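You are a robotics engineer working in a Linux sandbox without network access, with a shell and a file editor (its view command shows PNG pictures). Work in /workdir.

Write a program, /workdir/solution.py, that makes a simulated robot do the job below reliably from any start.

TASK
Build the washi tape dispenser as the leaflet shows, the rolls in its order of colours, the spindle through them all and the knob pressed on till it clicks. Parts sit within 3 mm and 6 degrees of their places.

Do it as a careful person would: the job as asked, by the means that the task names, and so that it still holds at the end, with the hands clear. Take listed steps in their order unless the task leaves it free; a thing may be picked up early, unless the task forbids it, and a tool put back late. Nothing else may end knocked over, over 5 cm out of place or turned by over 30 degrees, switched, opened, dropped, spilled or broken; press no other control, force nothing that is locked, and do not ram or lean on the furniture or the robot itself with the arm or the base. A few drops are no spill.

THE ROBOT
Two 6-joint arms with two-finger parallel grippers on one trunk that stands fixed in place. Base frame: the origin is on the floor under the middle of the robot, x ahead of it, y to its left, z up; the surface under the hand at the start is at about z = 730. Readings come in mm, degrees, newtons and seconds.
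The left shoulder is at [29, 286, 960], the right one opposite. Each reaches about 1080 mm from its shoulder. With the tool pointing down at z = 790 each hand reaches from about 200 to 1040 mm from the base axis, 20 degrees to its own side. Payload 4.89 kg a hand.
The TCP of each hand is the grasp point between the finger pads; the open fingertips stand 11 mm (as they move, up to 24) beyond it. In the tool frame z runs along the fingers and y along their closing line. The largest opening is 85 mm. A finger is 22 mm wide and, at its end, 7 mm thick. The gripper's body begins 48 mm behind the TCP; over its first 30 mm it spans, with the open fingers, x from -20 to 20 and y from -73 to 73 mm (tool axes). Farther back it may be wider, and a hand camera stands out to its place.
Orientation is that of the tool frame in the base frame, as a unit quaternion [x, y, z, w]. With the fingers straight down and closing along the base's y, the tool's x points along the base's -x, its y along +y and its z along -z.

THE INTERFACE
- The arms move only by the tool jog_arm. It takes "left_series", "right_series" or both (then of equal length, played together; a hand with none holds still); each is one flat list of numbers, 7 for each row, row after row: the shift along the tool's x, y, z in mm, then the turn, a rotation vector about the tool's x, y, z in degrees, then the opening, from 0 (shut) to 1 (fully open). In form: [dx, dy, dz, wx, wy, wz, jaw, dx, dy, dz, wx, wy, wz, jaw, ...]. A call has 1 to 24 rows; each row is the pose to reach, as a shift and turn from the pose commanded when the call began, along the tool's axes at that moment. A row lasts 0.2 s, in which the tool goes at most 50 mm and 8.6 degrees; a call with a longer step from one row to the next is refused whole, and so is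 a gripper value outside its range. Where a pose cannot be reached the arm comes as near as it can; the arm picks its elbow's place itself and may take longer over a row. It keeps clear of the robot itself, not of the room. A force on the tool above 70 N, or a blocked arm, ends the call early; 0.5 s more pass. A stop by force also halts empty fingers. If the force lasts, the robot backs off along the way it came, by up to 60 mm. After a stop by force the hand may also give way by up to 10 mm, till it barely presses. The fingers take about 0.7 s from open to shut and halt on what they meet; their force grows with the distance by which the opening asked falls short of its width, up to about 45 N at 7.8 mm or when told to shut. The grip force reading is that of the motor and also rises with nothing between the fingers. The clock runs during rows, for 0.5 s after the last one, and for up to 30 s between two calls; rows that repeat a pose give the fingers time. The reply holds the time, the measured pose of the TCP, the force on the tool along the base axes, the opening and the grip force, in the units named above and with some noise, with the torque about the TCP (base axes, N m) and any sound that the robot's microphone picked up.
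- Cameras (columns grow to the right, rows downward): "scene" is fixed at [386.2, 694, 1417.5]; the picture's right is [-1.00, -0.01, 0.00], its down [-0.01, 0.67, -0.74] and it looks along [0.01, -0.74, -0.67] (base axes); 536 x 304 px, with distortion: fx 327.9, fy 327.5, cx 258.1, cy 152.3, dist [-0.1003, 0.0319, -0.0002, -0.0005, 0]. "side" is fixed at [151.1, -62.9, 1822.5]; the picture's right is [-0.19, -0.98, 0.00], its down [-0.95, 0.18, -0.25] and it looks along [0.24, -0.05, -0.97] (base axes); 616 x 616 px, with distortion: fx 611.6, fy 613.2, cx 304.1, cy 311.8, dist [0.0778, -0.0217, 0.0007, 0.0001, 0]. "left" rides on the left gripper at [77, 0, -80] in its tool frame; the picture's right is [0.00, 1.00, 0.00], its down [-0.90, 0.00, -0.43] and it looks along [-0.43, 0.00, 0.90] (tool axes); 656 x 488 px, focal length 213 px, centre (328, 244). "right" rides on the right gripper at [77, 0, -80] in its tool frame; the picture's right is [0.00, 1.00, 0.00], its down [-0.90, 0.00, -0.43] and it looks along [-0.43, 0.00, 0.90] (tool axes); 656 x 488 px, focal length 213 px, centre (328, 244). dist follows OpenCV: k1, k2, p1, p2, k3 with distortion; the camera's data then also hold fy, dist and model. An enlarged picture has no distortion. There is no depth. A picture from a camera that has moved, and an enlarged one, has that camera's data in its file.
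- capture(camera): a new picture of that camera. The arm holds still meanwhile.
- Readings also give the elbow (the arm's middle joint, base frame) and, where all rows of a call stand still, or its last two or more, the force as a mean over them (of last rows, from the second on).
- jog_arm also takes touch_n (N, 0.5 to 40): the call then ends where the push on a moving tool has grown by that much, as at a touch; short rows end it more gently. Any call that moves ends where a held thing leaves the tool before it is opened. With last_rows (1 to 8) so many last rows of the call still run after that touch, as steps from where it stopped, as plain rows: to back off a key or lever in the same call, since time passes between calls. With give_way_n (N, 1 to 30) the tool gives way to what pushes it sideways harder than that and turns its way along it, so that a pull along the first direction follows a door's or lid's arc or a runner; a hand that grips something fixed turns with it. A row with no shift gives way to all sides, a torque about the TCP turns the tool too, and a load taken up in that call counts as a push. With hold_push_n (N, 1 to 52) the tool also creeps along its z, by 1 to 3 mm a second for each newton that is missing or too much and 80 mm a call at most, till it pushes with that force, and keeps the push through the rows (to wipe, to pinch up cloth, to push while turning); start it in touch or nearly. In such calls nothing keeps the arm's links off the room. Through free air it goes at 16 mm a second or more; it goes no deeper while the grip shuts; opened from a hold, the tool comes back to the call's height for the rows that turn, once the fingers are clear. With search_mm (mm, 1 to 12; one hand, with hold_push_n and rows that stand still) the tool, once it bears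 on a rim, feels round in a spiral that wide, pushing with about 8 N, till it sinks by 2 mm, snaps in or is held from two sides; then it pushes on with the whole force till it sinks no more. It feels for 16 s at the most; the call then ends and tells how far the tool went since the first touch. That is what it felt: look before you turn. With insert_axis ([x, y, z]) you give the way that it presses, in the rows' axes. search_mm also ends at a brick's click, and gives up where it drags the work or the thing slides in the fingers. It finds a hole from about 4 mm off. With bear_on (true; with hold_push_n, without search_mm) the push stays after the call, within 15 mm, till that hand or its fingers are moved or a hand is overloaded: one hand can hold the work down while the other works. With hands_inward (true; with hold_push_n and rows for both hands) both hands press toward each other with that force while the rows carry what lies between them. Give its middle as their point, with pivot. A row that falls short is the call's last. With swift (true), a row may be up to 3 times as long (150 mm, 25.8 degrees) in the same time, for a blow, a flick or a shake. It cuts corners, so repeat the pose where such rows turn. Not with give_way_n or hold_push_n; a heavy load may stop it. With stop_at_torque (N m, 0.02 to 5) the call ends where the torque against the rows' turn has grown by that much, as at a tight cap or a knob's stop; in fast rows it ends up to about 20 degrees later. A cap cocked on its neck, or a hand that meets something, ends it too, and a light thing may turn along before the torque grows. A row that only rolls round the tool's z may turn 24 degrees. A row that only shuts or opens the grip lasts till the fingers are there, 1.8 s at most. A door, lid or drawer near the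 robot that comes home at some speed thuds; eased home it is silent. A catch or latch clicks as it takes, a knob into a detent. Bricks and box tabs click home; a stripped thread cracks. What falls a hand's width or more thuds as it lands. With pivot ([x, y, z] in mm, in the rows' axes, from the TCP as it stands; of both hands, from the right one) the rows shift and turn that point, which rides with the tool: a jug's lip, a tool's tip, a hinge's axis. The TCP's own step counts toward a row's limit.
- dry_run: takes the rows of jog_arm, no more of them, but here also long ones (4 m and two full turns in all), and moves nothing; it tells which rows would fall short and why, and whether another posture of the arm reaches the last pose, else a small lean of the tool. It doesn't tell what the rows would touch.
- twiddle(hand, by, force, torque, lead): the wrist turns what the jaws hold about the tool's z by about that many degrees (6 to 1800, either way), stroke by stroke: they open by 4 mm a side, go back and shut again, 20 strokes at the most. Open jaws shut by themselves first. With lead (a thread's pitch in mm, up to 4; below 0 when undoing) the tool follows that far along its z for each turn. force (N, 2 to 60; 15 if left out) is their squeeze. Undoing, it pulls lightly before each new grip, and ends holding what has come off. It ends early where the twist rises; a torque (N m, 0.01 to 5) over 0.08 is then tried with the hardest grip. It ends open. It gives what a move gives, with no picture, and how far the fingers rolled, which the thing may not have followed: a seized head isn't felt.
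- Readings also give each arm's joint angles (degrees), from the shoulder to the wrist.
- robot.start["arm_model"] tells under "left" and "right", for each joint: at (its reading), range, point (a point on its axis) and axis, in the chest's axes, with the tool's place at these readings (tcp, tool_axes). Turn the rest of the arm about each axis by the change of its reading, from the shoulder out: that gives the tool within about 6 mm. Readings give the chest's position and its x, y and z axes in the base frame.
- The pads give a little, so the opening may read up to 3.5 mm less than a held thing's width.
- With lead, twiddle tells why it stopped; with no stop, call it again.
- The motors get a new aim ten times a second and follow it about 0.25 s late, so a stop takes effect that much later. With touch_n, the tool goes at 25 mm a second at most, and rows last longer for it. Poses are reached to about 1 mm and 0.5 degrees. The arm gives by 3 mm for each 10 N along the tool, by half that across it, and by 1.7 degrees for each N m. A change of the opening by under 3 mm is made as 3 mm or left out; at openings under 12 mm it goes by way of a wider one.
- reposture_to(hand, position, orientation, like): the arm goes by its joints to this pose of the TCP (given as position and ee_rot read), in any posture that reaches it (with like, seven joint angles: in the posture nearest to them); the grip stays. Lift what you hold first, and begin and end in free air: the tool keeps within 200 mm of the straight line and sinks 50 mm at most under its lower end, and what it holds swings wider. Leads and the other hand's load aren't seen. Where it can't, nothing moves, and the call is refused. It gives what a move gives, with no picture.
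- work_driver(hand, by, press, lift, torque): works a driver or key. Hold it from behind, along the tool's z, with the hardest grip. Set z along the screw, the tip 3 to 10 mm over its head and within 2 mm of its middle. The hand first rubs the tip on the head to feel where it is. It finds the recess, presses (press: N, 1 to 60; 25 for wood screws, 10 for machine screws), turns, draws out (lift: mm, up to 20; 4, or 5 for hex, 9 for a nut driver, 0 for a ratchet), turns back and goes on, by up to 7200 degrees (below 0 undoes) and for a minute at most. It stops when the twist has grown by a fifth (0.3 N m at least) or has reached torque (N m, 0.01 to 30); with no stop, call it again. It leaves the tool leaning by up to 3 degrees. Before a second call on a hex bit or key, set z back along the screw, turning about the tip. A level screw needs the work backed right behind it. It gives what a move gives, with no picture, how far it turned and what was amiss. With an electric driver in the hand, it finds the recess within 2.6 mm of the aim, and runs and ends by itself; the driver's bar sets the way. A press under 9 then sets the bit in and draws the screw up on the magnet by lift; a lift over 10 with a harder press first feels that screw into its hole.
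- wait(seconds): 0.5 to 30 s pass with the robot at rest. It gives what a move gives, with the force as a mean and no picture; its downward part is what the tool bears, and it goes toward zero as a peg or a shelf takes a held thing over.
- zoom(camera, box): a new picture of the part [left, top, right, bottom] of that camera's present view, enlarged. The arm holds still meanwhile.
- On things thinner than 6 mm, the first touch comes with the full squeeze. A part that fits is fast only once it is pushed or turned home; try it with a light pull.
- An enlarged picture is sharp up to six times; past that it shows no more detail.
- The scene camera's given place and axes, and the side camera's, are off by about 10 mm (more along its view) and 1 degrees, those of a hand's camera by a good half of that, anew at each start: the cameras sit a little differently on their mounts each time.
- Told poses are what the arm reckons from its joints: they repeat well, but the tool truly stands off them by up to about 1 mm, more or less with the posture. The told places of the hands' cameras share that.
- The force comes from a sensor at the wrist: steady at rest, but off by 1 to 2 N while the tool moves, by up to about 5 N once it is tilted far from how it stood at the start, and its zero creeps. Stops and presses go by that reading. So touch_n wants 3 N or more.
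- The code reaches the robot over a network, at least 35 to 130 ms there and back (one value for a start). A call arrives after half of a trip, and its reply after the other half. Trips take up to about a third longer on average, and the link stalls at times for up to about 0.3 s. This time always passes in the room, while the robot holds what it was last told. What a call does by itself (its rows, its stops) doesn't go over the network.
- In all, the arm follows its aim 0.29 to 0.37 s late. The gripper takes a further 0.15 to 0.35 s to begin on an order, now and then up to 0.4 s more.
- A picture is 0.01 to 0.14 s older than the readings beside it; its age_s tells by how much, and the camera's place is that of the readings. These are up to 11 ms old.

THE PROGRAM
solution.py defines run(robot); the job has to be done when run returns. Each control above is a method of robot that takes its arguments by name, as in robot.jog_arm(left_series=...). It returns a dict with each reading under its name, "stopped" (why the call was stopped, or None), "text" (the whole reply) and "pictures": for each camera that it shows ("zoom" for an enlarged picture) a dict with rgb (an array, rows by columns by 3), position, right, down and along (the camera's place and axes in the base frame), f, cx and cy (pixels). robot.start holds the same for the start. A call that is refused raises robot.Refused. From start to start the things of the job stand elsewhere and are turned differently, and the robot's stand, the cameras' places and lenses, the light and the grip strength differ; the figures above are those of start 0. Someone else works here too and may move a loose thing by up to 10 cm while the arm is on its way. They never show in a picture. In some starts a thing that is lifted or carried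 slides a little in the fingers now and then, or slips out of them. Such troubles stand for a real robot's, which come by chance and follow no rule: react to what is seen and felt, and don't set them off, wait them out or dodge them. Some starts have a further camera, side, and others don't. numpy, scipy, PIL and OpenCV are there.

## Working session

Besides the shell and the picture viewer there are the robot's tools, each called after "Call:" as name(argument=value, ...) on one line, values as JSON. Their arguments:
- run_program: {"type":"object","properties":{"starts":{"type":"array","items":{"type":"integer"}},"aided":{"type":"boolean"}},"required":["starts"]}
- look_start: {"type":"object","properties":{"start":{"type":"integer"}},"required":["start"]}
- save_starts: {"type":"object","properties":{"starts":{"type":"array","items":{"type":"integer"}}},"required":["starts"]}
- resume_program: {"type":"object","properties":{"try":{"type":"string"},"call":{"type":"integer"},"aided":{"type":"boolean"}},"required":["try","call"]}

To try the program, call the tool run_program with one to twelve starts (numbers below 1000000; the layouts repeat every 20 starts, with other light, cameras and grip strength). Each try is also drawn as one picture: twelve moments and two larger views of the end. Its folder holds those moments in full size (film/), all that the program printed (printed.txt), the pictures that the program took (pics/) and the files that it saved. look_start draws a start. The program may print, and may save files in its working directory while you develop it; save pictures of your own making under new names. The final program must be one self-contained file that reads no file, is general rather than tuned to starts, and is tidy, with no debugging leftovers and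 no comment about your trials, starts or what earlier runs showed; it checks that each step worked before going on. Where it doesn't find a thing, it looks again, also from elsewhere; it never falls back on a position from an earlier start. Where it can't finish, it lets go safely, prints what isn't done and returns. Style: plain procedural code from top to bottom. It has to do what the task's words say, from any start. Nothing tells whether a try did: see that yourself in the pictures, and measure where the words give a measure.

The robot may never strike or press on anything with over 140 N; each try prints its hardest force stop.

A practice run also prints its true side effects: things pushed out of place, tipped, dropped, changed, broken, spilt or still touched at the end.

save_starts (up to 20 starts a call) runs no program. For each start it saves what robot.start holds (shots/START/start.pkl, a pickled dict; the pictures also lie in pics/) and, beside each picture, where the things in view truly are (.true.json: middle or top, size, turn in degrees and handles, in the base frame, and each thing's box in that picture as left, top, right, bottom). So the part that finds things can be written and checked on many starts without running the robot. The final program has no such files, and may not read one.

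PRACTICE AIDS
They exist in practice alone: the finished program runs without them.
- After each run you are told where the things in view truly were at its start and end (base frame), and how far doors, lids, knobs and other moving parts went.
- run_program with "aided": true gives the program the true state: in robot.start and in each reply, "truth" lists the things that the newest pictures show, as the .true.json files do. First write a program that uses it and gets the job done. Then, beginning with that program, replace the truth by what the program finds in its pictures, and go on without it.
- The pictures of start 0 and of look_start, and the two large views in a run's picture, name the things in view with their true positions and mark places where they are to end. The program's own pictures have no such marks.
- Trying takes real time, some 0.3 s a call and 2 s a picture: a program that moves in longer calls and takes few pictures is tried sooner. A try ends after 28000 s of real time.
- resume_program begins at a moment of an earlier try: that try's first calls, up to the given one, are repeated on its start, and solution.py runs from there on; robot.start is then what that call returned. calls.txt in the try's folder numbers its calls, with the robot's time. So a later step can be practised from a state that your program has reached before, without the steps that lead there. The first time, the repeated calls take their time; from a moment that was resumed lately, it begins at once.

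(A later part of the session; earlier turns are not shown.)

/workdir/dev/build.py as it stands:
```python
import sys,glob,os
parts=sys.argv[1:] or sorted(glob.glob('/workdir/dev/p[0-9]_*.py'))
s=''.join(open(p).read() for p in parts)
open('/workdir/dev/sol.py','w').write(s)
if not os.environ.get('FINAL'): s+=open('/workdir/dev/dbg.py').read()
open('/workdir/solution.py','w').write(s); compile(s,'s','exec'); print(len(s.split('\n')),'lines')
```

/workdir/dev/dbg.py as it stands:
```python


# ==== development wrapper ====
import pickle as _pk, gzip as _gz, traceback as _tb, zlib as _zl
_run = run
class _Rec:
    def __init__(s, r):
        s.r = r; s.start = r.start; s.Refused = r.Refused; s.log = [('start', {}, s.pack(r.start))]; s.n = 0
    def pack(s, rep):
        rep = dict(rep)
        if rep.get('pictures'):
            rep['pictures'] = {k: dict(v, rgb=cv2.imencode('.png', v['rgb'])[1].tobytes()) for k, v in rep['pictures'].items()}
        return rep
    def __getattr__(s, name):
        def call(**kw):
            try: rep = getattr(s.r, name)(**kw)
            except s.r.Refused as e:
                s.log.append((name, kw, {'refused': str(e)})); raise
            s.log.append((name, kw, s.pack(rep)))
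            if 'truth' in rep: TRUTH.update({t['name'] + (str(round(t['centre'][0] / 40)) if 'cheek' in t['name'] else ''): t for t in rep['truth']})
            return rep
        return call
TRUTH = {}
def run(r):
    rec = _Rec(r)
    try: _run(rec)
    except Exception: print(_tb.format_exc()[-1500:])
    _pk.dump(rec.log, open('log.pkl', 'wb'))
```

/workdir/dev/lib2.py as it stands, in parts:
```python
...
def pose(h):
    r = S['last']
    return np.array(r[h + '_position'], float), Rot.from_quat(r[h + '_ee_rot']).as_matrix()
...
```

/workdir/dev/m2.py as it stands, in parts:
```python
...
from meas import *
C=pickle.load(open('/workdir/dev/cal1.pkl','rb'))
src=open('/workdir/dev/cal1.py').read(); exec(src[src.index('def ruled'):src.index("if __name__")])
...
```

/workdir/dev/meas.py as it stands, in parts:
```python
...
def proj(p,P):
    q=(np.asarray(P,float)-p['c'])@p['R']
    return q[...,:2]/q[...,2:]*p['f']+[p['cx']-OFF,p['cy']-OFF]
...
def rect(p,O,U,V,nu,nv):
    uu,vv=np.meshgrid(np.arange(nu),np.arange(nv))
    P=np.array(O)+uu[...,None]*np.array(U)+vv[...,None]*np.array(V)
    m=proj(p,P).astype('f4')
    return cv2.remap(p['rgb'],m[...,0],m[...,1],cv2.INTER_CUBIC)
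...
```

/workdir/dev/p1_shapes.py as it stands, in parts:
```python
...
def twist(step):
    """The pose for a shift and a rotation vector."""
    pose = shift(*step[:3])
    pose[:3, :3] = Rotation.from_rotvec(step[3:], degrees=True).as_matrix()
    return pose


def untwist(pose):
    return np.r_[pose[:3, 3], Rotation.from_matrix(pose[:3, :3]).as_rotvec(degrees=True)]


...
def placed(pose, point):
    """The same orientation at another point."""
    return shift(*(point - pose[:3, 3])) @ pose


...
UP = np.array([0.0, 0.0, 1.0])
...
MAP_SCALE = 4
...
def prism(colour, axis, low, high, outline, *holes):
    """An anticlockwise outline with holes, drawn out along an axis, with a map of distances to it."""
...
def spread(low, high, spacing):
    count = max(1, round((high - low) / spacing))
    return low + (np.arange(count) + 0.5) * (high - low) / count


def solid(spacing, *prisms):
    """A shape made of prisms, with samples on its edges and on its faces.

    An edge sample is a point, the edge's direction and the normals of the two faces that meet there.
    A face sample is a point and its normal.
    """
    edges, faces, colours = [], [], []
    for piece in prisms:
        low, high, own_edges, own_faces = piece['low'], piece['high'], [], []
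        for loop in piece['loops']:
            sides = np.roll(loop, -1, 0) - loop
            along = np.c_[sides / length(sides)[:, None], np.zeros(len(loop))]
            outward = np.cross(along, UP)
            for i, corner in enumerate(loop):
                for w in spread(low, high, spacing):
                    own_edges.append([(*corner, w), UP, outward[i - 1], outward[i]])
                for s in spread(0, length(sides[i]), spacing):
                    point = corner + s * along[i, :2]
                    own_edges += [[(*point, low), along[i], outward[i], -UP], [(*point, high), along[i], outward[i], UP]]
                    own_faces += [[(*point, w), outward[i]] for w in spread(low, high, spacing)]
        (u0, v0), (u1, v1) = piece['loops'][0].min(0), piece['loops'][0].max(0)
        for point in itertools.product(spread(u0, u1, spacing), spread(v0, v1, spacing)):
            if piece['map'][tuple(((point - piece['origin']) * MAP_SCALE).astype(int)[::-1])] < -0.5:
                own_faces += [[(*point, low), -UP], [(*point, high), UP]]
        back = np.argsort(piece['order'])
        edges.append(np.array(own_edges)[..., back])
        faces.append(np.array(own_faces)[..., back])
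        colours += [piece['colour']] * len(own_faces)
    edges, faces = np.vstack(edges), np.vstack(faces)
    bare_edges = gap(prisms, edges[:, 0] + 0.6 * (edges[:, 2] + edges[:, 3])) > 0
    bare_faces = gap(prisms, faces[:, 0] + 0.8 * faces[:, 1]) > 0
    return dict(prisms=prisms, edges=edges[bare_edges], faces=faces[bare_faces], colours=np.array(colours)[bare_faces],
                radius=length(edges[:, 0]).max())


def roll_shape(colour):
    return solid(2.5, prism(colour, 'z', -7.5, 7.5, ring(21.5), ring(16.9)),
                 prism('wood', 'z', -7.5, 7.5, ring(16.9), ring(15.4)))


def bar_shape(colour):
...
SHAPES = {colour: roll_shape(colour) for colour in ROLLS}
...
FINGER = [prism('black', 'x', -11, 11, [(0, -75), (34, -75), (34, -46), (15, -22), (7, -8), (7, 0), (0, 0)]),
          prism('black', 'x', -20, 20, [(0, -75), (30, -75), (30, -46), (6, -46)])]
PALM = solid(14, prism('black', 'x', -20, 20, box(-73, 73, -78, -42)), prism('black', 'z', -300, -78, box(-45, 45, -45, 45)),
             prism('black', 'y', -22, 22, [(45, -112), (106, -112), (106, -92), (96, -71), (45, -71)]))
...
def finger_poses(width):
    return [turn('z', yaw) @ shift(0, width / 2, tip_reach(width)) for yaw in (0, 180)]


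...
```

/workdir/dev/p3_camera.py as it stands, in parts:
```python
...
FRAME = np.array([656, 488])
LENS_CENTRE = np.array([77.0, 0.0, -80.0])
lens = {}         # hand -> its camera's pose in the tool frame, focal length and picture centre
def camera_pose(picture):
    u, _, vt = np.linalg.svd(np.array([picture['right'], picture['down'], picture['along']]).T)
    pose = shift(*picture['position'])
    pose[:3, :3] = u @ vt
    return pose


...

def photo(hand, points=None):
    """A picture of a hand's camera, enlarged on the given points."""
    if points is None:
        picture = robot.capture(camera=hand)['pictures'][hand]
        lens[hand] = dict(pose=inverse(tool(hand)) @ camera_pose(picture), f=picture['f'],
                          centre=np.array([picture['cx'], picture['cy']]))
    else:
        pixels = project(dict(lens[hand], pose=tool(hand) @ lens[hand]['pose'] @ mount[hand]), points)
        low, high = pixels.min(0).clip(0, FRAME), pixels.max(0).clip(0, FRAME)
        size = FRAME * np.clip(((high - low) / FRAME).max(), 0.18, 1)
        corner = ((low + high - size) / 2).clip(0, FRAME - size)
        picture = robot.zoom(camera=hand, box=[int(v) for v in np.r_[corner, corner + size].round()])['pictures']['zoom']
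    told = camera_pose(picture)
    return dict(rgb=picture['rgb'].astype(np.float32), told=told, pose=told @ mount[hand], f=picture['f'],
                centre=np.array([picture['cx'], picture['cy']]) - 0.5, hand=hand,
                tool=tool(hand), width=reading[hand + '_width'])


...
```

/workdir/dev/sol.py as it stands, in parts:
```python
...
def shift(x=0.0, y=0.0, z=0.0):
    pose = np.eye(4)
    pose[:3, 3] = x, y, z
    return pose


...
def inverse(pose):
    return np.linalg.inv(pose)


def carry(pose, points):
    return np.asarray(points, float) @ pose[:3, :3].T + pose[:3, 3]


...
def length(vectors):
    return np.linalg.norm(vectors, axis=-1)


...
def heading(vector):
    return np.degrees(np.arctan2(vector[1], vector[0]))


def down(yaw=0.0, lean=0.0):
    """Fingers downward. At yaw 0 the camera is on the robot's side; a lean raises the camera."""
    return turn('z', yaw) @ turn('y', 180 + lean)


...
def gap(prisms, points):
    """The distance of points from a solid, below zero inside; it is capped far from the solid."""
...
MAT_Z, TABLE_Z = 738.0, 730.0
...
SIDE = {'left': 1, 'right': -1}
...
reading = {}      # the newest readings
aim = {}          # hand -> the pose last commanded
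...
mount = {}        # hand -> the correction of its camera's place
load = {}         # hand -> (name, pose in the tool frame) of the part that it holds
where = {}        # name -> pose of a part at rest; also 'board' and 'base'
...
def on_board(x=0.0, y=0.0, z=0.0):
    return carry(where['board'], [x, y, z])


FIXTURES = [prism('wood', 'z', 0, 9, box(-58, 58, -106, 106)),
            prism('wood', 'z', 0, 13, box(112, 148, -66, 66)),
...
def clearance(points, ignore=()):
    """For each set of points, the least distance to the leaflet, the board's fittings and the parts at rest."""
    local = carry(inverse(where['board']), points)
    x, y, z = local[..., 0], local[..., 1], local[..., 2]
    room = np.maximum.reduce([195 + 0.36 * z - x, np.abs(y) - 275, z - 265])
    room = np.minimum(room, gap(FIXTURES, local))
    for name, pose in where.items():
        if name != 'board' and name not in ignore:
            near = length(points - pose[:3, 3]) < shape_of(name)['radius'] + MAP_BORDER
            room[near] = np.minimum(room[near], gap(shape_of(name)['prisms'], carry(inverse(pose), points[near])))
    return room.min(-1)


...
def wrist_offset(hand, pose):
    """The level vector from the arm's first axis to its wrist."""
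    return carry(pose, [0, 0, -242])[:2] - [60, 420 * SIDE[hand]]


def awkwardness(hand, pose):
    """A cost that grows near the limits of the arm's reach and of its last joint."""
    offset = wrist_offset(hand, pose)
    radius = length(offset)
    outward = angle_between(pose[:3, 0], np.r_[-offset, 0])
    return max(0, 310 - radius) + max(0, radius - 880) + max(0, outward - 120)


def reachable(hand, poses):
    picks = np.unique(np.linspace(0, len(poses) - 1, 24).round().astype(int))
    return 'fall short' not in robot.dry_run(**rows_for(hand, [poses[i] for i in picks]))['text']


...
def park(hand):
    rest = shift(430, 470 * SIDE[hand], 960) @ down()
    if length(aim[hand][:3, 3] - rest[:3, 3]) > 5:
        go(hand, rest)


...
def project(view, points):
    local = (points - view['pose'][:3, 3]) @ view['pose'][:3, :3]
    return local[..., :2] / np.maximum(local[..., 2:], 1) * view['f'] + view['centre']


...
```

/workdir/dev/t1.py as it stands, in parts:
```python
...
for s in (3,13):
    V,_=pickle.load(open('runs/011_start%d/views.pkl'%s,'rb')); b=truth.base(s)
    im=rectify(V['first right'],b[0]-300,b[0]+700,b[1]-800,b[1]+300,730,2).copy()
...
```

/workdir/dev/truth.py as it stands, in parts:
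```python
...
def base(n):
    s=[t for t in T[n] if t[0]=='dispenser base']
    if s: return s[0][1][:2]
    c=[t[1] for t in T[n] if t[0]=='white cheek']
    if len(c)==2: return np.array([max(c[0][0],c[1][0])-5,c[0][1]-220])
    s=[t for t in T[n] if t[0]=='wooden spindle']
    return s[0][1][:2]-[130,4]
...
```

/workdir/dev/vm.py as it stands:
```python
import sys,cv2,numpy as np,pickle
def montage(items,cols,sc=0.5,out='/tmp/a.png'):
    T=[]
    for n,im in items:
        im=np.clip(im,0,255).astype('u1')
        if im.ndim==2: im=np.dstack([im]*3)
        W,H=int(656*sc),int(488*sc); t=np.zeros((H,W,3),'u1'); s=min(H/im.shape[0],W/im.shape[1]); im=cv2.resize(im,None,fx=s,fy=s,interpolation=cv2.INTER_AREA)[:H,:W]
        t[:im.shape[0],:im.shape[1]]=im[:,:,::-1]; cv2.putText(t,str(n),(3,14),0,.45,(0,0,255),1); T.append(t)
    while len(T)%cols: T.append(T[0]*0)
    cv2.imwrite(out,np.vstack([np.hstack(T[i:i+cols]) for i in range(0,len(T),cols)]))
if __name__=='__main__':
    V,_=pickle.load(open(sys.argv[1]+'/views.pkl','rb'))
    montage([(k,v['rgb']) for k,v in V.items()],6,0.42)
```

View /tmp/a.png

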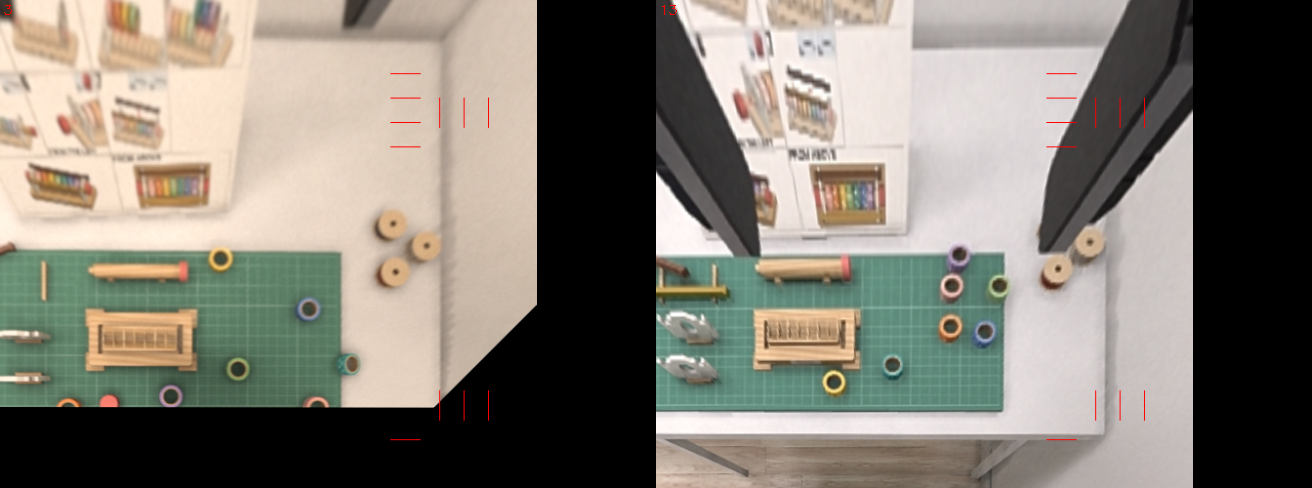

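```bash
cd /workdir
python3 - <<'E'
s=open('dev/p2_motion.py').read()
s=s.replace('''    room = np.maximum.reduce([195 + 0.36 * z - x, np.abs(y) - 275, z - 265])
    room = np.minimum(room, gap(FIXTURES, local))
''','''    leaflet = np.maximum.reduce([195 + 0.36 * z - x, np.abs(y) - 275, z - 265])
    room = np.minimum.reduce([leaflet, y - WALL_Y, gap(FIXTURES, local)])
''').replace("the least distance to the leaflet, the board's fittings and the parts at rest","the least distance to the leaflet, the wall, the board's fittings and the parts")
s=s.replace('''FIXTURES = [''','''WALL_Y = -610.0
FIXTURES = [''')
s=s.replace('''def awkwardness(hand, pose):
    """A cost that grows near the limits of the arm's reach and of its last joint."""
''','''def wall_room(hand, pose):
    """How far the end of the forearm stays from the wall."""
    offset = wrist_offset(hand, pose)
    radius = max(length(offset), 135)
    bearing = np.radians(heading(offset)) + SIDE[hand] * np.arcsin(134 / radius)
    along = np.sqrt(radius ** 2 - 134 ** 2) - 100 * abs(pose[2, 2])
    end = [60 + along * np.cos(bearing), 420 * SIDE[hand] + along * np.sin(bearing), MAT_Z]
    return carry(inverse(where['board']), end)[1] - WALL_Y - 65


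def awkwardness(hand, pose):
    """A cost that grows near the wall and near the limits of the arm's reach and of its last joint."""
''')
s=s.replace('''    return max(0, 310 - radius) + max(0, radius - 880) + max(0, outward - 120)
''','''    return max(0, 310 - radius) + max(0, radius - 880) + max(0, outward - 120) + max(0, 25 - wall_room(hand, pose))
''')
s=s.replace('''def reachable(hand, poses):
''','''def reachable(hand, poses):
    if min(wall_room(hand, pose) for pose in poses) < min(0, wall_room(hand, aim[hand]) - 1):
        return False
''')
s=s.replace('''    rest = shift(430, 470 * SIDE[hand], 960) @ down()
''','''    x, y, _ = on_board(-110, 360 * SIDE[hand])
    rest = shift(max(x, 420), y, 930) @ down()
''')
open('dev/p2_motion.py','w').write(s)
E
python3 dev/build.py dev/p1* dev/p2* dev/p3* dev/x_survey.py
cat > dev/t2.py <<'E'
import sys; sys.path.insert(0,'/workdir/dev')
from sol import *; import pickle, truth, glob
D={}
def feat(c): c=np.array(c,float)+8; return np.log([c[0]/c[1],c[2]/c[1],c.mean()])
for f in ['runs/010_start0']+['runs/011_start%d'%s for s in (3,8,13,16,18)]:
    V,_=pickle.load(open(f+'/views.pkl','rb'))
    for n,v in V.items():
        if 'truth' not in v: continue
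        im=v['rgb'].astype(float); r,g,b=im.transpose(2,0,1)
        m=(g>r*1.25)&(g>b*0.9); mat=np.median(im[m],0)
        t=(np.ptp(im,axis=2)<0.22*im.max(2))&(im.max(2)>110)
        hsv=cv2.cvtColor(cv2.GaussianBlur(v['rgb'],(0,0),1.5),cv2.COLOR_RGB2HSV)
        c=np.array(v['truth']['centre'],float); c[2]=v['truth']['foot_top_z'][1]; p=project(v,c); 
        Y,X=np.mgrid[:488,:656]; z=length(c-v['pose'][:3,3]); d=np.hypot(X-p[0],Y-p[1])*z/v['f']
        L=np.log((im+8)/(mat+8)); ch=np.hypot(L[...,0]-L[...,1],L[...,2]-L[...,1])
        sel=(d<(27 if 'roll' in n or 'knob' in n else 16))&(ch>(0.12 if 'teal' in n else 0.2))
        px=im[sel].astype('f4'); k=3 if 'roll' in n else 2
        _,lab,cen=cv2.kmeans(px,k,None,(3,20,.5),3,cv2.KMEANS_PP_CENTERS); cnt=np.bincount(lab.ravel())
        o=np.argsort(-cnt); 
        D.setdefault(n.split()[0]+' '+n.split()[-1][:4],[]).append('%s|%s'%(cen[o[0]].astype(int),np.round(feat(cen[o[0]])-feat(mat),2)))
        if t.mean()>0.1 and 'cheek' not in n: D.setdefault('table '+f[-7:],[]).append('%s%s'%(np.round(feat(mat),2),np.round(feat(np.median(im[t],0))-feat(mat),2)))
for k,v in D.items(): print(k,' '.join(v[:6 if 'table' not in k else 4]).replace('  ',' '))
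E
python3 dev/t2.py
```

```text
536 lines
white chee [189 169 142]|[ 0.49 -0.08 0.15] [251 253 253]|[0.38 0.07 0.57] [165 155 136]|[ 0.43 -0.  0.11] [174 163 143]|[ 0.43 -0.  0.06] [235 235 232]|[0.38 0.09 0.54] [238 238 236]|[0.37 0.09 0.45]
gold bar [172 142 69]|[ 0.57 -0.58 0.35] [206 169 80]|[ 0.57 -0.57 0.44] [194 161 78]|[ 0.56 -0.56 0.54] [200 181 100]|[ 0.52 -0.49 0.46] [214 200 133]|[ 0.42 -0.26 0.6 ] [246 219 119]|[ 0.46 -0.47 0.53]
table _start0 [-0.39 -0.08 4.56][0.4 0.1 0.66] [-0.4 -0.09 4.5 ][0.39 0.11 0.71] [-0.39 -0.08 4.57][0.38 0.12 0.76] [-0.41 -0.07 4.94][0.4 0.1 0.49]
wooden rail [119 91 81]|[ 0.64 -0.01 0.16] [149 110 93]|[ 0.64 -0.03 0.11] [118 88 75]|[ 0.66 -0.02 0.11] [119 90 78]|[ 0.69 -0.07 0.05] [143 139 140]|[0.38 0.13 0.39] [128 95 81]|[ 0.62 -0.04 -0.01]
red knob [180 103 101]|[0.92 0.07 0.34] [243 172 165]|[0.69 0.08 0.26] [247 174 169]|[0.7 0.07 0.25] [168 173 183]|[0.4 0.11 0.58] [240 201 196]|[0.5 0.09 0.28] [253 166 162]|[0.75 0.07 0.34]
pink roll [105 99 90]|[ 0.47 -0.01 -0.27] [249 212 179]|[0.44 0.02 0.35] [248 215 201]|[0.54 0.04 0.47] [253 220 204]|[0.46 0.04 0.54] [181 165 164]|[0.59 0.06 0.52] [227 205 194]|[0.47 0.03 0.52]
orange roll [229 171 119]|[ 0.69 -0.28 0.29] [252 196 125]|[ 0.53 -0.24 0.23] [239 158 95]|[ 0.8 -0.37 0.34] [244 163 100]|[ 0.73 -0.34 0.3 ] [243 249 216]|[ 0.44 -0.08 0.39] [64 60 54]|[ 0.44 0.01 -0.43]
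yellow roll [228 210 127]|[ 0.49 -0.4  0.43] [222 170 65]|[ 0.54 -0.68 0.54] [140 138 131]|[0.41 0.06 0.33] [246 205 92]|[ 0.53 -0.63 0.44] [159 170 169]|[0.44 0.07 0.43] [240 204 92]|[ 0.55 -0.66 0.4 ]
green roll [148 194 141]|[ 0.17 -0.23 0.35] [217 235 156]|[ 0.22 -0.19 0.37] [185 233 169]|[ 0.17 -0.21 0.32] [198 226 162]|[ 0.22 -0.21 0.38] [127 182 131]|[ 0.15 -0.25 0.42] [144 161 124]|[ 0.28 -0.13 0.24]
teal roll [42 52 47]|[ 0.24 -0.02 -0.57] [90 77 62]|[ 0.46 0.02 -0.38] [ 73 154 153]|[-0.28 0.1  0.21] [ 93 181 177]|[-0.27 0.08 0.15] [53 72 66]|[ 0.23 -0.02 -0.58] [154 148 141]|[0.43 0.05 0.49]
blue roll [137 184 243]|[0.14 0.33 0.33] [165 199 243]|[0.11 0.38 0.3 ] [128 172 232]|[0.12 0.39 0.29] [132 173 235]|[0.1 0.39 0.26] [111 166 238]|[0.1 0.4 0.31] [68 64 60]|[ 0.45 0.03 -0.31]
purple roll [85 81 69]|[ 0.46 -0.06 -0.38] [225 182 201]|[0.49 0.28 0.45] [105 98 88]|[ 0.47 0.02 -0.25] [170 143 194]|[0.52 0.41 0.55] [144 139 197]|[0.53 0.41 0.51] [201 175 232]|[0.5 0.35 0.37]
wooden spin [189 166 133]|[ 0.54 -0.13 0.49] [229 177 124]|[ 0.52 -0.14 0.55] [189 163 126]|[ 0.54 -0.14 0.47] [201 164 125]|[ 0.54 -0.14 0.48] [186 175 142]|[ 0.53 -0.14 0.5 ] [174 146 114]|[ 0.53 -0.14 0.49]
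table _start3 [-0.38 -0.13 4.64][0.39 0.13 0.72] [-0.36 -0.13 4.72][0.37 0.12 0.65] [-0.36 -0.12 5.05][0.37 0.1 0.42] [-0.28 -0.19 5.05][0.36 0.09 0.37]
table _start8 [-0.38 -0.11 4.49][0.38 0.12 0.73] [-0.38 -0.12 4.52][0.38 0.12 0.76] [-0.36 -0.1  5.07][0.26 0.06 0.34] [-0.41 -0.11 4.81][0.39 0.12 0.57]
table start13 [-0.43 -0.07 4.67][0.38 0.11 0.74] [-0.43 -0.06 4.6 ][0.39 0.11 0.7 ] [-0.43 -0.06 4.62][0.39 0.11 0.7 ] [-0.35 -0.12 4.8 ][0.39 0.13 0.59]
table start16 [-0.36 -0.12 4.65][0.38 0.12 0.68] [-0.36 -0.13 4.61][0.37 0.13 0.72] [-0.33 -0.11 5.12][0.36 0.03 0.31] [-0.5 -0.07 4.66][0.4 0.12 0.69]
table start18 [-0.35 -0.11 4.78][0.38 0.12 0.67] [-0.34 -0.11 4.7 ][0.37 0.12 0.77] [-0.35 -0.1  4.97][0.35 0.1 0.59] [-0.38 -0.1  4.65][0.4 0.11 0.61]
```

```bash
cd /workdir && cat > dev/t3.py <<'E'
import sys; sys.path.insert(0,'/workdir/dev')
from sol import *; import pickle
for f in ['runs/010_start0']+['runs/011_start%d'%s for s in (3,8,13,16)]:
    V,_=pickle.load(open(f+'/views.pkl','rb'))
    for h in ('left','right'):
        if 'cal %s -90'%h not in V: continue
        a,b=V['cal %s -90'%h],V['base '+h]
        Y,X=np.mgrid[:488,:656].astype('f4'); k=a['f']/b['f']
        A=cv2.remap(a['rgb'].astype('f4'),(X-b['centre'][0]).astype('f4')*np.float32(k)+np.float32(a['centre'][0]),(Y-b['centre'][1]).astype('f4')*np.float32(k)+np.float32(a['centre'][1]),1)
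        A=cv2.GaussianBlur(A,(0,0),4); B=cv2.GaussianBlur(b['rgb'].astype('f4'),(0,0),4)
        flat=(np.abs(cv2.Laplacian(A.mean(2),-1))<0.08)&(np.hypot(*np.gradient(A.mean(2)))<0.8)
        out=[]
        for v in range(40,240,20):
            m=(np.abs(A-v)<4)&flat[...,None]
            out.append('%d'%np.median(B[m]-A[m]+v) if m.sum()>60 else '-')
        print(f[-7:],h,'mean',a['rgb'].mean().round(),b['rgb'].mean().round(),out,'p99.5',np.percentile(b['rgb'],99.5))
print(list(range(40,240,20)))
E
python3 dev/t3.py
```

```text
_start0 left mean 97.0 142.0 ['-', '81', '104', '132', '154', '177', '204', '226', '239', '-'] p99.5 247.0
_start0 right mean 115.0 170.0 ['-', '-', '107', '135', '158', '180', '209', '231', '247', '249'] p99.5 254.0
_start3 left mean 92.0 136.0 ['55', '79', '105', '133', '158', '180', '200', '222', '240', '-'] p99.5 241.0
_start3 right mean 125.0 165.0 ['-', '-', '97', '121', '143', '165', '187', '209', '229', '246'] p99.5 255.0
_start8 left mean 92.0 154.0 ['-', '90', '117', '146', '171', '200', '226', '249', '-', '-'] p99.5 255.0
_start8 right mean 110.0 180.0 ['55', '-', '114', '142', '167', '187', '217', '238', '255', '257'] p99.5 255.0
start13 left mean 118.0 144.0 ['50', '73', '93', '118', '140', '163', '188', '211', '233', '253'] p99.5 246.0
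start13 right mean 128.0 174.0 ['-', '78', '103', '128', '152', '175', '200', '223', '243', '254'] p99.5 255.0
start16 left mean 102.0 132.0 ['50', '71', '91', '116', '135', '159', '180', '203', '218', '-'] p99.5 228.0
start16 right mean 118.0 167.0 ['-', '81', '105', '132', '154', '177', '196', '219', '220', '246'] p99.5 255.0
[40, 60, 80, 100, 120, 140, 160, 180, 200, 220]
```

```bash
cd /workdir && python3 - <<'E'
s=open('dev/p1_shapes.py').read()
old=s[s.index('def solid('):s.index('def roll_shape')]
new='''def solid(spacing, *prisms):
    """A shape made of prisms, with samples on its edges and on its faces.

    An edge sample is a point, the edge's direction and the normals of the two faces that meet there.
    A face sample is a point and its normal. Each sample has the colour of its prism.
    """
    edges, faces, edge_colours, face_colours = [], [], [], []
    for piece in prisms:
        low, high, own_edges, own_faces = piece['low'], piece['high'], [], []
        for loop in piece['loops']:
            sides = np.roll(loop, -1, 0) - loop
            along = np.c_[sides / length(sides)[:, None], np.zeros(len(loop))]
            outward = np.cross(along, UP)
            for i, corner in enumerate(loop):
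                for w in spread(low, high, spacing):
                    own_edges.append([(*corner, w), UP, outward[i - 1], outward[i]])
                for s in spread(0, length(sides[i]), spacing):
                    point = corner + s * along[i, :2]
                    own_edges += [[(*point, low), along[i], outward[i], -UP], [(*point, high), along[i], outward[i], UP]]
                    own_faces += [[(*point, w), outward[i]] for w in spread(low, high, spacing)]
        (u0, v0), (u1, v1) = piece['loops'][0].min(0), piece['loops'][0].max(0)
        for point in itertools.product(spread(u0, u1, spacing), spread(v0, v1, spacing)):
            if piece['map'][tuple(((point - piece['origin']) * MAP_SCALE).astype(int)[::-1])] < -0.6:
                own_faces += [[(*point, low), -UP], [(*point, high), UP]]
        back = np.argsort(piece['order'])
        edges.append(np.array(own_edges)[..., back])
        faces.append(np.array(own_faces).reshape(-1, 2, 3)[..., back])
        edge_colours += [piece['colour']] * len(own_edges)
        face_colours += [piece['colour']] * len(own_faces)
    edges, faces = np.vstack(edges), np.vstack(faces)
    point, _, first, second = edges.transpose(1, 0, 2)
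    bare_edges = gap(prisms, point + 0.6 * (first + second)) > 0
    bare_faces = gap(prisms, faces[:, 0] + 0.8 * faces[:, 1]) > 0
    seam = (gap(prisms, point + 0.7 * (first - second)) < 0) & (np.abs((first * second).sum(1)) < 0.1)
    return dict(prisms=prisms, radius=length(point).max(), edges=edges[bare_edges], faces=faces[bare_faces],
                seam=seam[bare_edges], edge_colours=np.array(edge_colours)[bare_edges],
                face_colours=np.array(face_colours)[bare_faces])


'''
s=s.replace(old,new); open('dev/p1_shapes.py','w').write(s)
s=open('dev/p3_camera.py').read()
s=s.replace('''    told = camera_pose(picture)
    return dict(rgb=picture['rgb'].astype(np.float32), told=told, pose=told @ mount[hand], f=picture['f'],
                centre=np.array([picture['cx'], picture['cy']]) - 0.5, hand=hand,
                tool=tool(hand), width=reading[hand + '_width'])
''','''    told = camera_pose(picture)
    view = dict(rgb=picture['rgb'], told=told, pose=told @ mount[hand], f=picture['f'], hand=hand, tool=tool(hand),
                centre=np.array([picture['cx'], picture['cy']]) - 0.5, width=reading[hand + '_width'])
    return balanced(view)
''')
s=s.replace('''def photo(hand''','''def balanced(view):
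    """Adds the picture's colours as they would be in plain light, judged by the green of the mat."""
    image = cv2.GaussianBlur(view['rgb'].astype(np.float32), (0, 0), 0.7)
    pixels = image[::4, ::4].reshape(-1, 3) + 1
    tints = np.log(pixels[:, [0, 2]] / pixels[:, [1]])
    centre = np.log(MAT_COLOUR[[0, 2]] / MAT_COLOUR[1])
    colour = MAT_COLOUR
    for radius in (0.25, 0.15, 0.1, 0.07):
        green = (length(tints - centre) < radius) & (pixels[:, 1] > 50)
        if green.mean() > 0.005:
            centre, colour = np.median(tints[green], 0), np.median(pixels[green], 0)
    view['image'] = image * (MAT_COLOUR / colour / 255).astype(np.float32)
    view['hsv'] = cv2.cvtColor(view['image'], cv2.COLOR_RGB2HSV)
    view['likeness'] = {}
    return view


def likeness(view, colour):
    """A picture that is 1 where a pixel has the colour and falls to 0 where it has not."""
    if colour not in view['likeness']:
        hue, saturation, value = cv2.split(view['hsv'])
        middle, width, low, high, dark = COLOURS[colour]
        margins = [(width - np.abs((hue - middle + 180) % 360 - 180)) / 6, (saturation - low) / 0.06,
                   (high - saturation) / 0.08, (value - dark) / 0.1]
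        view['likeness'][colour] = np.clip(np.minimum.reduce(margins) + 0.5, 0, 1)
    return view['likeness'][colour]


def sample(image, pixels):
    return cv2.remap(image, *np.moveaxis(np.atleast_3d(pixels.T).T.astype(np.float32), -1, 0), cv2.INTER_LINEAR).reshape(
        pixels.shape[:-1] + image.shape[2:])


def photo(hand''')
s=s.replace('''LENS_CENTRE =''','''MAT_COLOUR = np.array([82.0, 127.0, 113.0])
COLOURS = {  # hue, its half width, least and most saturation, least brightness
    'mat': (161, 11, 0.12, 0.5, 0.15), 'white': (0, 190, -1, 0.13, 0.4), 'wood': (36, 14, 0.14, 0.52, 0.2),
    'brown': (18, 14, 0.15, 0.6, 0.15), 'gold': (46, 10, 0.3, 1.1, 0.2), 'red': (2, 14, 0.25, 0.8, 0.25),
    'pink': (5, 22, 0.1, 0.45, 0.35), 'orange': (26, 11, 0.42, 1.1, 0.3), 'yellow': (48, 11, 0.42, 1.1, 0.3),
    'green': (102, 28, 0.18, 0.8, 0.25), 'teal': (180, 11, 0.4, 1.1, 0.2), 'blue': (215, 18, 0.25, 1.1, 0.25),
    'purple': (265, 28, 0.14, 0.8, 0.25)}
LENS_CENTRE =''')
open('dev/p3_camera.py','w').write(s)
E
cat > dev/p4_fit.py <<'E'
# ---------------------------------------------------------------- fitting shapes to pictures

RAY_STEPS = np.r_[1:12:1.0, 12:40:2.0, 40:150:4.0]


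def in_sight(view, points, blockers):
    """Which points lie in the picture with nothing between them and the camera."""
    pixels = project(view, points)
    seen = ((pixels > 4) & (pixels < np.array(view['rgb'].shape[1::-1]) - 5)).all(1)
    rays = view['pose'][:3, 3] - points
    steps = points[:, None] + rays[:, None] * np.minimum(RAY_STEPS / length(rays)[:, None], 0.9)[..., None]
    fingers = [(FINGER, view['tool'] @ pose, 85, 1.0) for pose in finger_poses(view['width'])]
    solids = [(shape['prisms'], pose, shape['radius'], -0.1) for shape, pose in blockers]
    for prisms, pose, radius, margin in fingers + [(PALM['prisms'][:1], view['tool'], 110, 0)] + solids:
        near = (length(steps - pose[:3, 3]) < radius) & seen[:, None]
        seen[np.nonzero(near)[0][gap(prisms, carry(inverse(pose), steps[near])) < margin]] = False
    return seen


def thinned(mask, most):
    index = np.flatnonzero(mask)
    return index[np.random.default_rng(0).permutation(len(index))[:most]]


def seen_edges(view, shape, pose, blockers):
    """The edge samples in sight, and which of them outline a patch of one colour."""
    point = carry(pose, shape['edges'][:, 0])
    first, second = (shape['edges'][:, i] @ pose[:3, :3].T for i in (2, 3))
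    sight = view['pose'][:3, 3] - point
    facing_first, facing_second = (first * sight).sum(1) > 0, (second * sight).sum(1) > 0
    outline = np.where(shape['seam'], facing_second, facing_first != facing_second)
    crease = facing_first & facing_second & ((first * second).sum(1) < 0.85)
    index = thinned(outline | crease, 700)
    index = index[in_sight(view, (point + 0.4 * (first + second))[index], blockers + [(shape, pose)])]
    return index, outline[index]


def edge_lines(view, shape, pose, index):
    """For edge samples: the pixel, the outward normal in the picture and the pixels to a millimetre."""
    edges = shape['edges'][index]
    point = carry(pose, edges[:, 0])
    pixel = project(view, point)
    along = project(view, point + edges[:, 1] @ pose[:3, :3].T) - pixel
    normal = along[:, ::-1] * [1, -1] / (length(along)[:, None] + 1e-9)
    outward = np.where(shape['seam'][index, None], edges[:, 2], edges[:, 2] + edges[:, 3])
    normal *= np.sign(((project(view, point + outward @ pose[:3, :3].T) - pixel) * normal).sum(1))[:, None]
    return pixel, normal, view['f'] / carry(inverse(view['pose']), point)[:, 2].clip(20)


def profiles(image, pixel, normal, offsets):
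    lines = pixel[:, None] + offsets[..., None] * normal[:, None]
    return sum(sample(image, lines + k * normal[:, None, ::-1] * [1, -1]) for k in (-1.5, 0, 1.5)) / 3


def edge_offsets(view, shape, pose, index, reach, by_colour):
    """Searches across each edge sample for the edge in the picture. Gives the offset in mm and its strength."""
    pixel, normal, scale = edge_lines(view, shape, pose, index)
    step = max(0.4 / np.median(scale), reach / 14)
    blur = max(1.0 / np.median(scale), 0.9 * by_colour) / step
    count = int(reach / step + 2.5 * blur) + 1
    offsets = np.arange(-count, count + 1) * step
    if by_colour:
        level = np.zeros((len(index), len(offsets)))
        for colour in set(shape['edge_colours'][index]):
            own = shape['edge_colours'][index] == colour
            level[own] = profiles(likeness(view, colour), pixel[own], normal[own], offsets * scale[own, None])
        strength = (-2.5 * blur * gaussian_filter1d(level, blur, axis=1, order=1, mode='nearest')).clip(0)
    else:
        level = np.sqrt(profiles(view['image'], pixel, normal, offsets * scale[:, None]))
        strength = length(2.5 * blur * gaussian_filter1d(level, blur, axis=1, order=1, mode='nearest'))
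        strength = strength / (strength + 0.06)
    before, middle, after = strength[:, :-2], strength[:, 1:-1], strength[:, 2:]
    peaks = middle * (middle > before) * (middle >= after) * np.exp(-(offsets[1:-1] / reach) ** 2)
    best = np.arange(len(index)), peaks.argmax(1)
    bend = np.minimum(before[best] - 2 * middle[best] + after[best], -1e-9)
    found = offsets[1:-1][best[1]] + step * (0.5 * (before[best] - after[best]) / bend).clip(-0.5, 0.5)
    return found, middle[best] * (peaks[best] > 0), normal, scale


def fit(views, shape, guess, doubt, reaches, blockers=(), frame=None):
    """Moves a shape from a guess onto its edges in the pictures.

    doubt is how far it may be off along and about the axes of frame (its own, if left out).
    reaches are the search widths, round by round; the wide rounds go by colour, the narrow ones by contrast.
    """
    frame = placed(guess if frame is None else frame, guess[:3, 3])
    doubt, change, sights = np.maximum(doubt, 1e-3), np.zeros(6), None

    def posed(step):
        return frame @ twist(step) @ inverse(frame) @ guess

    for count, reach in enumerate(reaches):
        pose, by_colour = posed(change), reach > 1.5
        if count % 2 == 0:
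            sights = [seen_edges(view, shape, pose, list(blockers)) for view in views]
        slopes, offsets, weights = [], [], []
        for view, (index, outline) in zip(views, sights):
            index = index[outline] if by_colour else index
            if len(index) > 5:
                found, strength, normal, scale = edge_offsets(view, shape, pose, index, reach, by_colour)
                moved = [project(view, carry(posed(change + 0.1 * unit), shape['edges'][index, 0]))
                         for unit in np.r_[np.zeros((1, 6)), np.eye(6)]]
                slopes.append(((np.array(moved[1:]) - moved[0]) * normal).sum(2).T / scale[:, None] / 0.1)
                offsets.append(found)
                weights.append(strength ** 2)
        if not slopes:
            break
        slopes, offsets, weights, step = np.vstack(slopes), np.hstack(offsets), np.hstack(weights), np.zeros(6)
        for tolerance in reach * np.array([1, 0.6, 0.35, 0.25, 0.2]):
            weight = weights / (1 + ((offsets - slopes @ step) / tolerance) ** 2) ** 2 / (1.0 if by_colour else 0.5) ** 2 / 4
            step = np.linalg.solve(slopes.T * weight @ slopes + np.diag(doubt ** -2.0),
                                   slopes.T @ (weight * offsets) - change / doubt ** 2)
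        change += step
    return posed(change)


def face_pixels(view, shape, pose, blockers):
    """The pixels and colours of the face samples in sight."""
    point, normal = carry(pose, shape['faces'][:, 0]), shape['faces'][:, 1] @ pose[:3, :3].T
    sight = view['pose'][:3, 3] - point
    index = thinned((normal * sight).sum(1) > 0.2 * length(sight), 400)
    index = index[in_sight(view, (point + 0.5 * normal)[index], list(blockers) + [(shape, pose)])]
    return project(view, point[index]), shape['face_colours'][index]


def agreement(view, shape, pose, blockers=()):
    """How well a pose matches a picture, from 0 to 1: the share of right colours times that of edges found."""
    pixels, colours = face_pixels(view, shape, pose, blockers)
    index, outline = seen_edges(view, shape, pose, list(blockers))
    if len(pixels) < 10 or outline.sum() < 10:
        return 0.0
    painted = sum(sample(likeness(view, colour), pixels[colours == colour]).sum() for colour in set(colours)) / len(pixels)
    found, strength, _, scale = edge_offsets(view, shape, pose, index[outline], 1.2, False)
    edged = np.mean((2 * strength).clip(0, 1) * np.exp(-(found / np.maximum(0.8, 1.2 / scale)) ** 2))
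    return painted * edged


E
cat > dev/vis.py <<'E'
import sys; sys.path.insert(0,'/workdir/dev')
import numpy as np, cv2, sol
from vm import montage
def overlay(view,items,crop=None,blockers=()):
    im=view['rgb'].astype('u1').copy(); S=2; im=cv2.resize(im,None,fx=S,fy=S); allp=[]
    for shape,pose in items:
        idx,out=sol.seen_edges(view,shape,pose,list(blockers)); p=(sol.project(view,sol.carry(pose,shape['edges'][idx,0]))+.5)*S-.5
        allp.append((sol.project(view,sol.carry(pose,shape['edges'][:,0]))+.5)*S)
        for q,o in zip(p,out): cv2.circle(im,(int(round(q[0])),int(round(q[1]))),1,(255,0,0) if o else (0,0,255),-1)
    if crop is not None and allp:
        p=np.vstack(allp); lo=(p.min(0)-crop).clip(0).astype(int); hi=(p.max(0)+crop).astype(int)
        c=im[lo[1]:hi[1],lo[0]:hi[0]]
        if c.size>100: im=c
    return im
E
cat > dev/t4.py <<'E'
from vis import *; from sol import *; import pickle, truth, time
it=[]
for f,s in [('runs/010_start0',0)]+[('runs/011_start%d'%s,s) for s in (3,8,13)]:
    V,_=pickle.load(open(f+'/views.pkl','rb')); b=shift(*truth.base(s),738)
    for n in ('cal left 0','cal right 90','base right'):
        v=balanced(V[n]); t=time.time()
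        p=fit([v],SHAPES['base'],b@shift(5,-6),[20,20,10,.5,.5,5],[20,12,6,3,1.5,1,1])
        sc=agreement(v,SHAPES['base'],p)
        print(s,n,np.round(untwist(inverse(b)@p),1),round(sc,2),round(time.time()-t,2)); it.append((n,overlay(v,[(SHAPES['base'],p)],30)))
montage(it,4,.6)
E
python3 dev/build.py dev/p1* dev/p2* dev/p3* dev/p4* dev/x_survey.py && python3 dev/t4.py
```

```text
717 lines
0 cal left 0 [-0.8  0.2 -2.2  0.1 -0.1 -0.2] 0.69 0.09
0 cal right 90 [ 6.3  2.5 -3.2 -0.1 -0.   0.1] 0.7 0.09
0 base right [-5.9 -0.4 -6.2 -0.   0.  -1.4] 0.3 0.1
3 cal left 0 [ 5.3  3.7  2.7 -0.2 -0.1  0. ] 0.69 0.09
3 cal right 90 [-2.5  2.6  6.8  0.1  0.  -0.3] 0.67 0.09
3 base right [ 3.6 -3.5 -2.9 -0.   0.  -3.7] 0.2 0.09
8 cal left 0 [ 3.5  4.4  3.2  0.  -0.1 -0.2] 0.67 0.09
8 cal right 90 [ -4.1   3.9 -12.   -0.1   0.1   0.2] 0.66 0.09
8 base right [  5.3  -5.9 -12.9  -0.   -0.   -1. ] 0.27 0.1
13 cal left 0 [ 7.  -7.2 -7.1 -0.2  0.1  0.1] 0.73 0.1
13 cal right 90 [ 3.1 -1.2 -3.9  0.  -0.2 -0.3] 0.71 0.09
13 base right [ 2.2 -6.8 15.5  0.   0.  -0.3] 0.31 0.08
```

View /tmp/a.png

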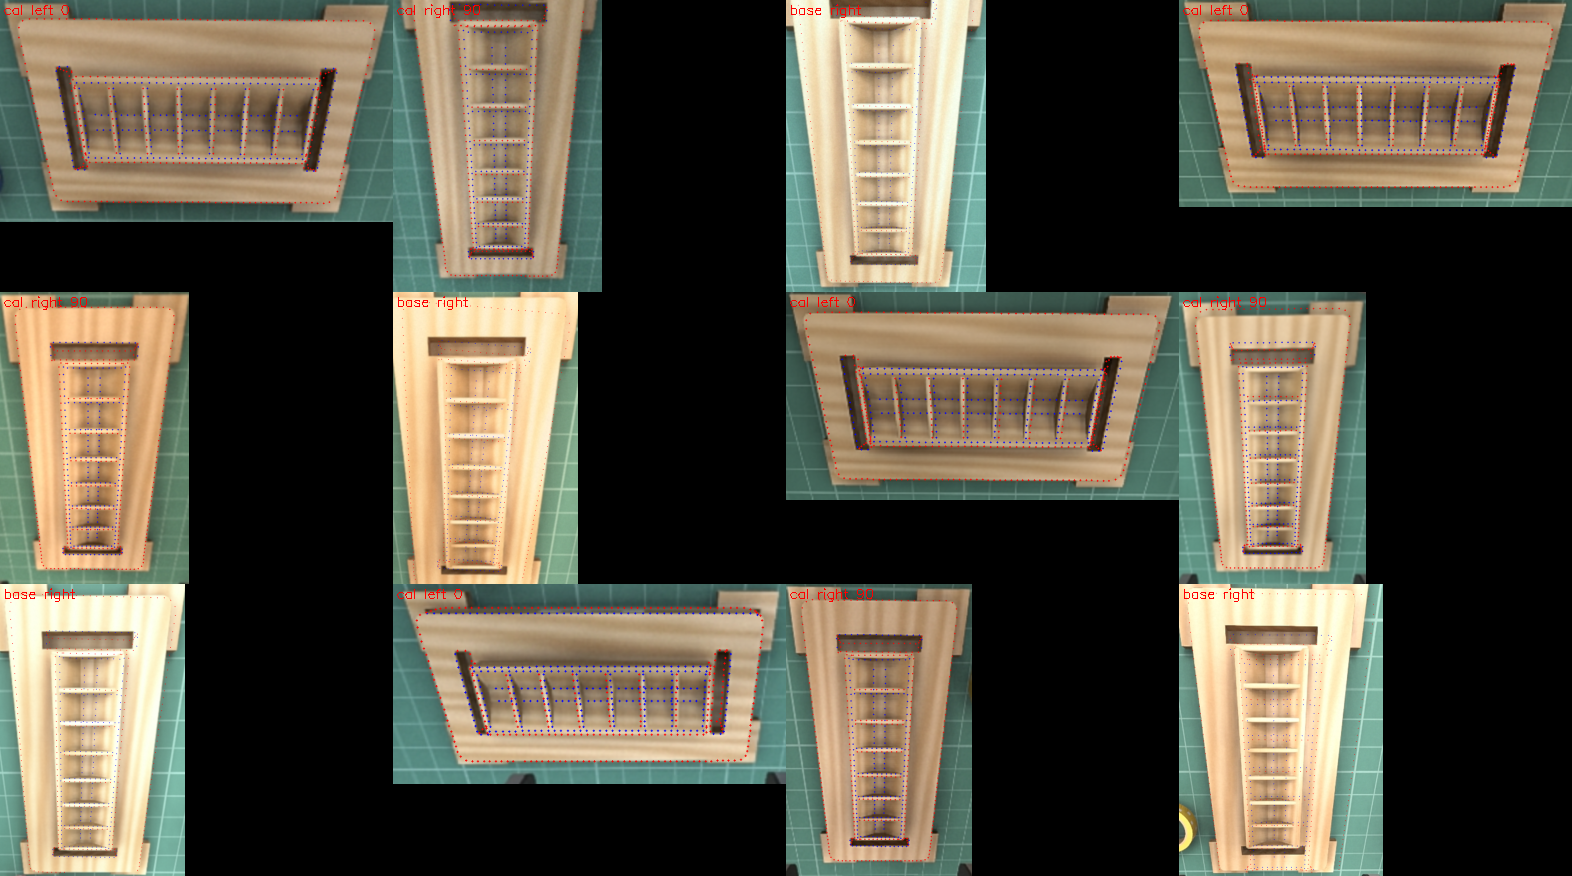

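```bash
cd /workdir && cat > dev/t5.py <<'E'
import sys; sys.path.insert(0,'/workdir/dev')
from meas import *
C=pickle.load(open('/workdir/dev/cal1.pkl','rb')); B=np.array([365,-120,0.])
def ruled(p,z,xr,yr,s,step=10):
    im=rect(p,B+[xr[1],yr[1],z],[0,-1/s,0],[-1/s,0,0],int((yr[1]-yr[0])*s),int((xr[1]-xr[0])*s)).copy()
    for x in range(xr[0],xr[1]+1):
        for y in range(yr[0],yr[1]+1):
            u,v=int(round((yr[1]-y)*s)),int(round((xr[1]-x)*s))
            if x%step==0 and y%step==0: cv2.circle(im,(u,v),1,(255,0,0),-1)
            if y%20==0 and x==xr[0]+1: cv2.putText(im,str(y),(u-12,v),0,.35,(0,0,255),1)
            if x%20==0 and y==yr[1]-1: cv2.putText(im,str(x),(u,v+4),0,.35,(0,0,255),1)
    return im
def best(pt,names):
    return min(names,key=lambda n:np.hypot(*(C[n]['c'][:2]-B[:2]-pt))+1e3*(not(20<proj(C[n],B+[*pt,745])[0]<630 and 20<proj(C[n],B+[*pt,745])[1]<460)))
N=[n for n in C if n[0]!='f']
out=[]
for pt,z in (((45,90),747),((-45,-90),747),((-35,220),750),((130,-50),748),((130,55),748),((115,195),745)):
    n=best(np.array(pt),N); out.append(cv2.putText(ruled(C[n],z,(pt[0]-55,pt[0]+55),(pt[1]-55,pt[1]+55),4),n+str(np.round(C[n]['c']-B)),(60,14),0,.45,(255,0,0),1))
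cv2.imwrite('/tmp/a.png',np.vstack([np.hstack(out[:3]),np.hstack(out[3:])])[:,:,::-1])
E
python3 dev/t5.py
```

```text
(no output)
```

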